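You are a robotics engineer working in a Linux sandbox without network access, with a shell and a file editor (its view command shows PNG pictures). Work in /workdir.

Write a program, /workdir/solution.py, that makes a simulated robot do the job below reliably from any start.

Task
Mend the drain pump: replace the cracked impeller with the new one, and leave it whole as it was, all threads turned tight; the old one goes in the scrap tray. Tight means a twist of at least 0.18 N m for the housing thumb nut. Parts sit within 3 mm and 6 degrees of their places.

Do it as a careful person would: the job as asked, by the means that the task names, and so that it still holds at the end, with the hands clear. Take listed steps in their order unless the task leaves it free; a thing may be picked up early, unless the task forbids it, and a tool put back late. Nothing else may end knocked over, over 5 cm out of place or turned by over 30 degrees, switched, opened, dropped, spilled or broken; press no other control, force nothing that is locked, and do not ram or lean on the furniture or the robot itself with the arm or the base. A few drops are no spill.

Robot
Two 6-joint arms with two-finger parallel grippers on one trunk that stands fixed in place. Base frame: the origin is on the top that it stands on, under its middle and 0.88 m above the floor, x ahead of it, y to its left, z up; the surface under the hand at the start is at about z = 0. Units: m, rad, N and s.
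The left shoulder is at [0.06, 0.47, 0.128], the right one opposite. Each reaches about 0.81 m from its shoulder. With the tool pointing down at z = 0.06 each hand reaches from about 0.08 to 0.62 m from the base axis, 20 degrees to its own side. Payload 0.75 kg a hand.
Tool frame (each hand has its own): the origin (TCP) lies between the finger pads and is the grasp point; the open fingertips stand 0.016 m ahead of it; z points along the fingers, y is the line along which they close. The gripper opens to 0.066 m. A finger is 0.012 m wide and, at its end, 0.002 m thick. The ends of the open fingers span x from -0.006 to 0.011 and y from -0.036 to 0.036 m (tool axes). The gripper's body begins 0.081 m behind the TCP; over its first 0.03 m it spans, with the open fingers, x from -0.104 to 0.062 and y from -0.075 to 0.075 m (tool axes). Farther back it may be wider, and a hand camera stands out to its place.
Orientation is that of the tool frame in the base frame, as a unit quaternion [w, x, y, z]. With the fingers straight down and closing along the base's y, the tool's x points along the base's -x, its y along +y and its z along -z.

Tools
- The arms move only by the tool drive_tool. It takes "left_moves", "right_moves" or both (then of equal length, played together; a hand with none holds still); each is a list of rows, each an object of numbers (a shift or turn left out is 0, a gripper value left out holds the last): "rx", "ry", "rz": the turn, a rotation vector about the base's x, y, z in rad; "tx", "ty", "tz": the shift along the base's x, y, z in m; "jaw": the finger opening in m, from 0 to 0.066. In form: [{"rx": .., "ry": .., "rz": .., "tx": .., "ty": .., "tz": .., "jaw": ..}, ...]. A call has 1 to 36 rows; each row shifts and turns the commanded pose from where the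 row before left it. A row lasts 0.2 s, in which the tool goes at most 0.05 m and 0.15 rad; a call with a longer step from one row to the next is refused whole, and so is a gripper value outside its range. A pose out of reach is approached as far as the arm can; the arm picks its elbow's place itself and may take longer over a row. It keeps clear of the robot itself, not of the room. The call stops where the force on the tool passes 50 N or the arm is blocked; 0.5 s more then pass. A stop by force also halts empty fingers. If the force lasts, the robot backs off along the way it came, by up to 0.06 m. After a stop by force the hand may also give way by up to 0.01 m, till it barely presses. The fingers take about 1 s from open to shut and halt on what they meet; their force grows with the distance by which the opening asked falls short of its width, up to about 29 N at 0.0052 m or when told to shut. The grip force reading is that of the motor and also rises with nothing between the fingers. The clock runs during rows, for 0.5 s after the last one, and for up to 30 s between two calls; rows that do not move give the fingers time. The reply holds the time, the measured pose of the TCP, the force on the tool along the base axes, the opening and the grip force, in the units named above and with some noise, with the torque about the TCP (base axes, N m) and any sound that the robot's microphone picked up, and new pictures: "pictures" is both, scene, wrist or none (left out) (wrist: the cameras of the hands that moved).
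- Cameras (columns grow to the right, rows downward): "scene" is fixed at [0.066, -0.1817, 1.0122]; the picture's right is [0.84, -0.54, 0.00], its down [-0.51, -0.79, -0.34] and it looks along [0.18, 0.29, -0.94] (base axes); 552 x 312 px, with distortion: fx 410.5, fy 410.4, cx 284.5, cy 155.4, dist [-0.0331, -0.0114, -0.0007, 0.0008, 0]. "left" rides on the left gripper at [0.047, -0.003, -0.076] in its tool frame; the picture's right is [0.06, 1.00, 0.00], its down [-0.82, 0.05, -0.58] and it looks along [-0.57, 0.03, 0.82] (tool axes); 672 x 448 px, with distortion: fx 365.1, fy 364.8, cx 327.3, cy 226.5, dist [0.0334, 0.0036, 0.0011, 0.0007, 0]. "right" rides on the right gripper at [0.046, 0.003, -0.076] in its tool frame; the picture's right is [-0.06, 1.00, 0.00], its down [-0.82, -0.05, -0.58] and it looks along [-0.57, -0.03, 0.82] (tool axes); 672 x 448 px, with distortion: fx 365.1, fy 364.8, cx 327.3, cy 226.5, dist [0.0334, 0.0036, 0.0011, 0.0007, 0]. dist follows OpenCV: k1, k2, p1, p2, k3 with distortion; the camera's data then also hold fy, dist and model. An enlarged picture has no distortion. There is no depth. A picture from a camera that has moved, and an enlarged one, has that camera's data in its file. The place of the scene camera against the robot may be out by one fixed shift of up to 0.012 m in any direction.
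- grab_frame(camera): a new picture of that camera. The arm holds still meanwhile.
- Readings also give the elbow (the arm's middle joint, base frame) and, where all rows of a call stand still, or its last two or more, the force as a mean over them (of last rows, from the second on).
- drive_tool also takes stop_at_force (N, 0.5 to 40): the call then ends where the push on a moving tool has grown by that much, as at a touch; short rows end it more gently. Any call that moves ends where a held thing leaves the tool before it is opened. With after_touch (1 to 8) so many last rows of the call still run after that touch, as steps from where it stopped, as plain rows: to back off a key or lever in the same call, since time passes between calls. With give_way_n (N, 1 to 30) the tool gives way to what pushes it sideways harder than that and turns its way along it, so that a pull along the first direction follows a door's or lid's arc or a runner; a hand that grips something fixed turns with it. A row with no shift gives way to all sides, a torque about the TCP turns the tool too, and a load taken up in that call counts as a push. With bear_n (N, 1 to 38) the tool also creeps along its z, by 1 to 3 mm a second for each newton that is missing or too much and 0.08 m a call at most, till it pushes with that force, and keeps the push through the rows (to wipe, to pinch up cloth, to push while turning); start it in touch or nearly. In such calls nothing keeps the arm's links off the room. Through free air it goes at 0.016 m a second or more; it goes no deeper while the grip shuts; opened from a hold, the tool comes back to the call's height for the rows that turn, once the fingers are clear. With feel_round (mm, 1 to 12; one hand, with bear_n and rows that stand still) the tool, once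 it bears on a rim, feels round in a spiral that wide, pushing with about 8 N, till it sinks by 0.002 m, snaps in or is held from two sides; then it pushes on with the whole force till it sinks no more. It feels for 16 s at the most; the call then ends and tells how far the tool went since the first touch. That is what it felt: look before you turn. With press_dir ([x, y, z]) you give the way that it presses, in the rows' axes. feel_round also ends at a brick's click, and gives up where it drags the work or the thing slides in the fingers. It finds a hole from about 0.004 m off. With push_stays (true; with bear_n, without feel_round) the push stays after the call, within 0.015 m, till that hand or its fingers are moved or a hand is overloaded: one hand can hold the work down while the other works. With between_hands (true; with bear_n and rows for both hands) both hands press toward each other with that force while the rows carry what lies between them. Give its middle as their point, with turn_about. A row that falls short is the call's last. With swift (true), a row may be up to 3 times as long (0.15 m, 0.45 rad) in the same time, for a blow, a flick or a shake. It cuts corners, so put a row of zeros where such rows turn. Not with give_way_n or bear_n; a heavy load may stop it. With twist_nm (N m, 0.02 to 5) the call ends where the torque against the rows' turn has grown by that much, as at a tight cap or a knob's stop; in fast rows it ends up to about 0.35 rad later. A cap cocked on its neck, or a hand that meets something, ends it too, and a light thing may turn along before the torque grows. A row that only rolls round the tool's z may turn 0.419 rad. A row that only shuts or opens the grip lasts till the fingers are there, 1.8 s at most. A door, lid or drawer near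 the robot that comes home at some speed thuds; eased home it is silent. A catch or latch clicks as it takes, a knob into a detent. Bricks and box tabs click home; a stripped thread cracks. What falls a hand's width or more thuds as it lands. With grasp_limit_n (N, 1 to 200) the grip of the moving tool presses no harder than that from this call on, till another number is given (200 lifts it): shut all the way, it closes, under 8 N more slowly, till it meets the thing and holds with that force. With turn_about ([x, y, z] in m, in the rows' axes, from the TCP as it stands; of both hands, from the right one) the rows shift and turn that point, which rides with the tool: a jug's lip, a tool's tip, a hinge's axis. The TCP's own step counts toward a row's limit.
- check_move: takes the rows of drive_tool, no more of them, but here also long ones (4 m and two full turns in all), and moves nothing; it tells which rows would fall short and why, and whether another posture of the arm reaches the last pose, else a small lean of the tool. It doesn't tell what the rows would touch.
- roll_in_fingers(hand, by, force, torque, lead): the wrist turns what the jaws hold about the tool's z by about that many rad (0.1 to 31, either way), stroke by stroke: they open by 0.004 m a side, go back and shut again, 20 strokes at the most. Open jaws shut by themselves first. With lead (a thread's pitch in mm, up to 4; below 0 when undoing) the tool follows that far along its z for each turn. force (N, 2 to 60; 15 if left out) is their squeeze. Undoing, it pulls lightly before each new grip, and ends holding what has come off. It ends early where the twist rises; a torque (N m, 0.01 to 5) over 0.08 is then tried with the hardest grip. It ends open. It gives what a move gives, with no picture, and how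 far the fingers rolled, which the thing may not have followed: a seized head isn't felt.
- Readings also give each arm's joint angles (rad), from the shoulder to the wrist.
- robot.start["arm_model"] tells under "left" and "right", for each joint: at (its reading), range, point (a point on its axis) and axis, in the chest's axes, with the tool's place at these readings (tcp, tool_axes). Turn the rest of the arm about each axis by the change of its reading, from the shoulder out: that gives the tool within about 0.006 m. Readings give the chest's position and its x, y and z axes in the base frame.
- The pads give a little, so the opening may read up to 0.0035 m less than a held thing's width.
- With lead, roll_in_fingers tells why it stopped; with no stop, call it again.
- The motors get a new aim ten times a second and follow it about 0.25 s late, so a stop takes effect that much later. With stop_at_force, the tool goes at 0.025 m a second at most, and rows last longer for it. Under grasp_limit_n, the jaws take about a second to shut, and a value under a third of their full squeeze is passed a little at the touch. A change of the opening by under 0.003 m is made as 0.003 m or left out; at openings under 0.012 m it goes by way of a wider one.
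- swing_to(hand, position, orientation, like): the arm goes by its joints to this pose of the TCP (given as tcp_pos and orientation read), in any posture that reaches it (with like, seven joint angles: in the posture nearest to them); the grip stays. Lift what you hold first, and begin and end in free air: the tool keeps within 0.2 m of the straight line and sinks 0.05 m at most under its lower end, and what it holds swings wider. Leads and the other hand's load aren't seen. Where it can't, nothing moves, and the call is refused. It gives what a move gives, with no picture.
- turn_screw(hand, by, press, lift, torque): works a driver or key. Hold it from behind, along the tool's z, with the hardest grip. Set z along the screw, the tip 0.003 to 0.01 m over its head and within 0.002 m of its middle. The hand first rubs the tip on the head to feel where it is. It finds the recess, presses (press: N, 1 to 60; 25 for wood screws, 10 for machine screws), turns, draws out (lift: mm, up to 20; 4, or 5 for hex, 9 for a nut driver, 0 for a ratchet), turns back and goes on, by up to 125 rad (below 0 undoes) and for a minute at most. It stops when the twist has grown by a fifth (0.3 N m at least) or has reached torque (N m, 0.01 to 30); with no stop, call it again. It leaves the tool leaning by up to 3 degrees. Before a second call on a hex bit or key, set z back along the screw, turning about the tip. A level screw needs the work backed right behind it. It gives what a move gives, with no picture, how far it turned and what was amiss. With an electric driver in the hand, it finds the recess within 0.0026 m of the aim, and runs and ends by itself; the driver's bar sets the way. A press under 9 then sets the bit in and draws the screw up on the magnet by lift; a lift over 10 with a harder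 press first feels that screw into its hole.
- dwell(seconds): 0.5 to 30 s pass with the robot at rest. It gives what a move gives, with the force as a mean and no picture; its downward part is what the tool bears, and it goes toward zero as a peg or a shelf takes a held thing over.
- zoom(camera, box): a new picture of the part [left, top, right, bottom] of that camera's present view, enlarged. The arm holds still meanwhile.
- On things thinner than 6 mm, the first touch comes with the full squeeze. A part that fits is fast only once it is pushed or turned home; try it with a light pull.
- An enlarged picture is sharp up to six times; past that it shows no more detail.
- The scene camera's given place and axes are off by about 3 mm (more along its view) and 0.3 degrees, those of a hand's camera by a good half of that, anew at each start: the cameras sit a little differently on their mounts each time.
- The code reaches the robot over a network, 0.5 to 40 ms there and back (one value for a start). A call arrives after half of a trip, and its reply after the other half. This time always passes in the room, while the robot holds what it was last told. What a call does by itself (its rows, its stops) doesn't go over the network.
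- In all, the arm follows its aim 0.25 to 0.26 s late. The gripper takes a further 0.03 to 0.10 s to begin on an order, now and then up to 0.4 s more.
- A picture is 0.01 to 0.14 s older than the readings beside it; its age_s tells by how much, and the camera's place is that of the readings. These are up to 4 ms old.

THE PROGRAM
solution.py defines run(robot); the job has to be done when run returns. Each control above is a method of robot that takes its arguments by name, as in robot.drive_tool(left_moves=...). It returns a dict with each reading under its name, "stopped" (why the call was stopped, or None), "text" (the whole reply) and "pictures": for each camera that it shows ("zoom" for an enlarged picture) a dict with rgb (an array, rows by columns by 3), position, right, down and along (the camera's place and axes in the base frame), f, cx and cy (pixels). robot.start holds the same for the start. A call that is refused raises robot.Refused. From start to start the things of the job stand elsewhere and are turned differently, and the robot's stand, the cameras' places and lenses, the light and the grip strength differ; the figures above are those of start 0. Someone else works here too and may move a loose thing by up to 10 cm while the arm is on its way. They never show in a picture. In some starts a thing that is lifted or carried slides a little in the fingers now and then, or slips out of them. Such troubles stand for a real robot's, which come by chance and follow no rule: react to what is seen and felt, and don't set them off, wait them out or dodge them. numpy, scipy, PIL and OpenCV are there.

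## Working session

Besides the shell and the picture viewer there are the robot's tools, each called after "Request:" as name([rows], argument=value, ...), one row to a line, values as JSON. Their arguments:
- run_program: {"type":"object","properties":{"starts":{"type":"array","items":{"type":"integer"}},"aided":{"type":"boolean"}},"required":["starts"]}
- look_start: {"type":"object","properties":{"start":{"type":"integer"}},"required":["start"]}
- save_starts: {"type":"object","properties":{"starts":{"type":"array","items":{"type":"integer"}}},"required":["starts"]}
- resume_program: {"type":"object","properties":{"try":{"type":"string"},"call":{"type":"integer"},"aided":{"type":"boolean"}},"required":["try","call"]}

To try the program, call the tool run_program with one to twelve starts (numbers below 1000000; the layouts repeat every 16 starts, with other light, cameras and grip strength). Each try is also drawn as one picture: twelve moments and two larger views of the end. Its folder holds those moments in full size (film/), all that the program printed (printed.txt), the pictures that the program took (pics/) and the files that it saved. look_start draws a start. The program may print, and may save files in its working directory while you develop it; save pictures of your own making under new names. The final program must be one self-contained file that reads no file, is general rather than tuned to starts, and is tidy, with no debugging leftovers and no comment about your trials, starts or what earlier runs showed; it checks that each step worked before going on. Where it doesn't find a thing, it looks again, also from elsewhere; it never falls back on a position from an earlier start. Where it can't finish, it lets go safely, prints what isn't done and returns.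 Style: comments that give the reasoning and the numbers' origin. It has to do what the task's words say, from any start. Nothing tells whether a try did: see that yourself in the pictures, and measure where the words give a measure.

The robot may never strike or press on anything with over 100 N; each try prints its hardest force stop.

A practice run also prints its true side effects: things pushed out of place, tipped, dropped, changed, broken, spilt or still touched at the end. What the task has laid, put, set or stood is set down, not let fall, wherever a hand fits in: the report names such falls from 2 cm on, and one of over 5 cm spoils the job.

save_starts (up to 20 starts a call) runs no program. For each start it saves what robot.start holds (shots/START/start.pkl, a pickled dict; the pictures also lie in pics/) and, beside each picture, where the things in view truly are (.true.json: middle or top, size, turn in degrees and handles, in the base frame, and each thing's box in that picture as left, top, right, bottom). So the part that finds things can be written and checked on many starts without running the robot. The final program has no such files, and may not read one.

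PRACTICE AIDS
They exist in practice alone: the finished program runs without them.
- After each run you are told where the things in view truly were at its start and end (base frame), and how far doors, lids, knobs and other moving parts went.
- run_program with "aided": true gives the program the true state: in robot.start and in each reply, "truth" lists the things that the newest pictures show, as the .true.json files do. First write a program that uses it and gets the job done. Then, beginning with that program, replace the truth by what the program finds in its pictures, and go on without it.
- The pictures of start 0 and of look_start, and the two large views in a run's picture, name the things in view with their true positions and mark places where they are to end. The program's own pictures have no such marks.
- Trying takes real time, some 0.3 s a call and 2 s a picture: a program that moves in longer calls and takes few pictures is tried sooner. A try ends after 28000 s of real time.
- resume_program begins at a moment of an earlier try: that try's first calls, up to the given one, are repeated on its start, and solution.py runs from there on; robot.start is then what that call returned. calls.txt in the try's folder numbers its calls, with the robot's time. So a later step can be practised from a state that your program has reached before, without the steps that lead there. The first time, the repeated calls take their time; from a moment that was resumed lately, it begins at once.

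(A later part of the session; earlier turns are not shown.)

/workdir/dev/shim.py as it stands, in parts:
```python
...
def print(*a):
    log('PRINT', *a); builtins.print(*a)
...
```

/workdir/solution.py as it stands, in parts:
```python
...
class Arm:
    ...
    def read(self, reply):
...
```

```bash
cd /workdir && md5sum solution.py dev/final_043.py && wc -l solution.py && python3 -c "import ast;ast.parse(open('solution.py').read());print('ok')" && grep -nE "open\(|pickle|imread|imwrite|\.save\(|truth" solution.py | head; ls runs | tail -14
```

```text
ed70247f8f20a89a10704653b90c80b1  solution.py
ed70247f8f20a89a10704653b90c80b1  dev/final_043.py
1508 solution.py
ok
042_start98
042_start99
043_start208
043_start209
043_start210
043_start211
043_start212
043_start213
043_start214
043_start215
043_start216
043_start217
043_start218
043_start219
```

```bash
cd /workdir && ls runs/043_start219 && cat runs/043_start219/printed.txt | tail -30
```

```text
calls.txt
film
film.png
pics
printed.txt
solution.py
The left thumb nut is down to 0.9 mm and took 0.28 N m.
The right thumb nut is down to 0.1 mm and took 0.33 N m.
The pump is mended.
```

View /workdir/runs/043_start219/film.png

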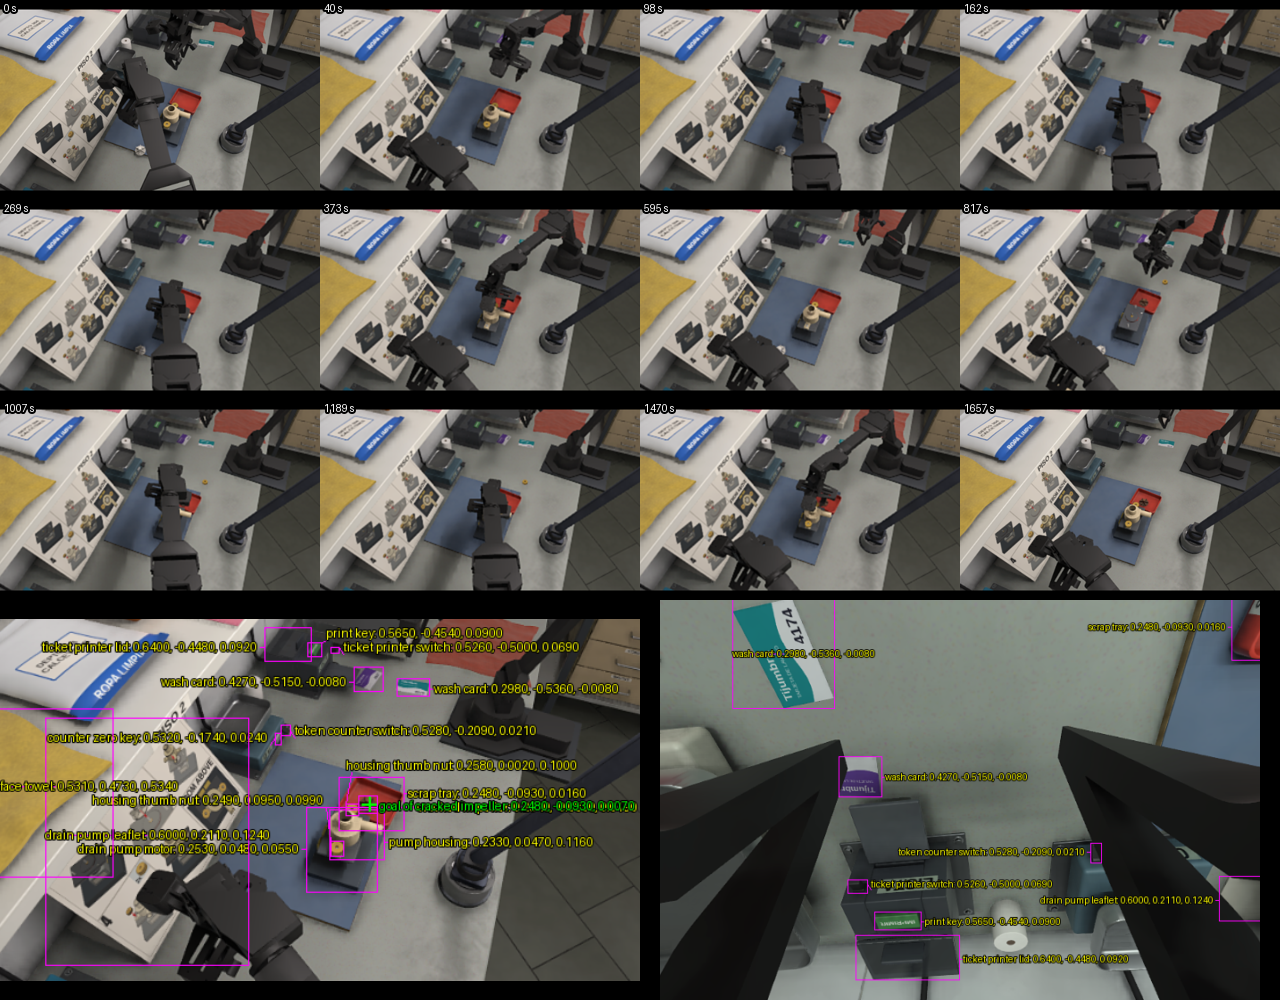

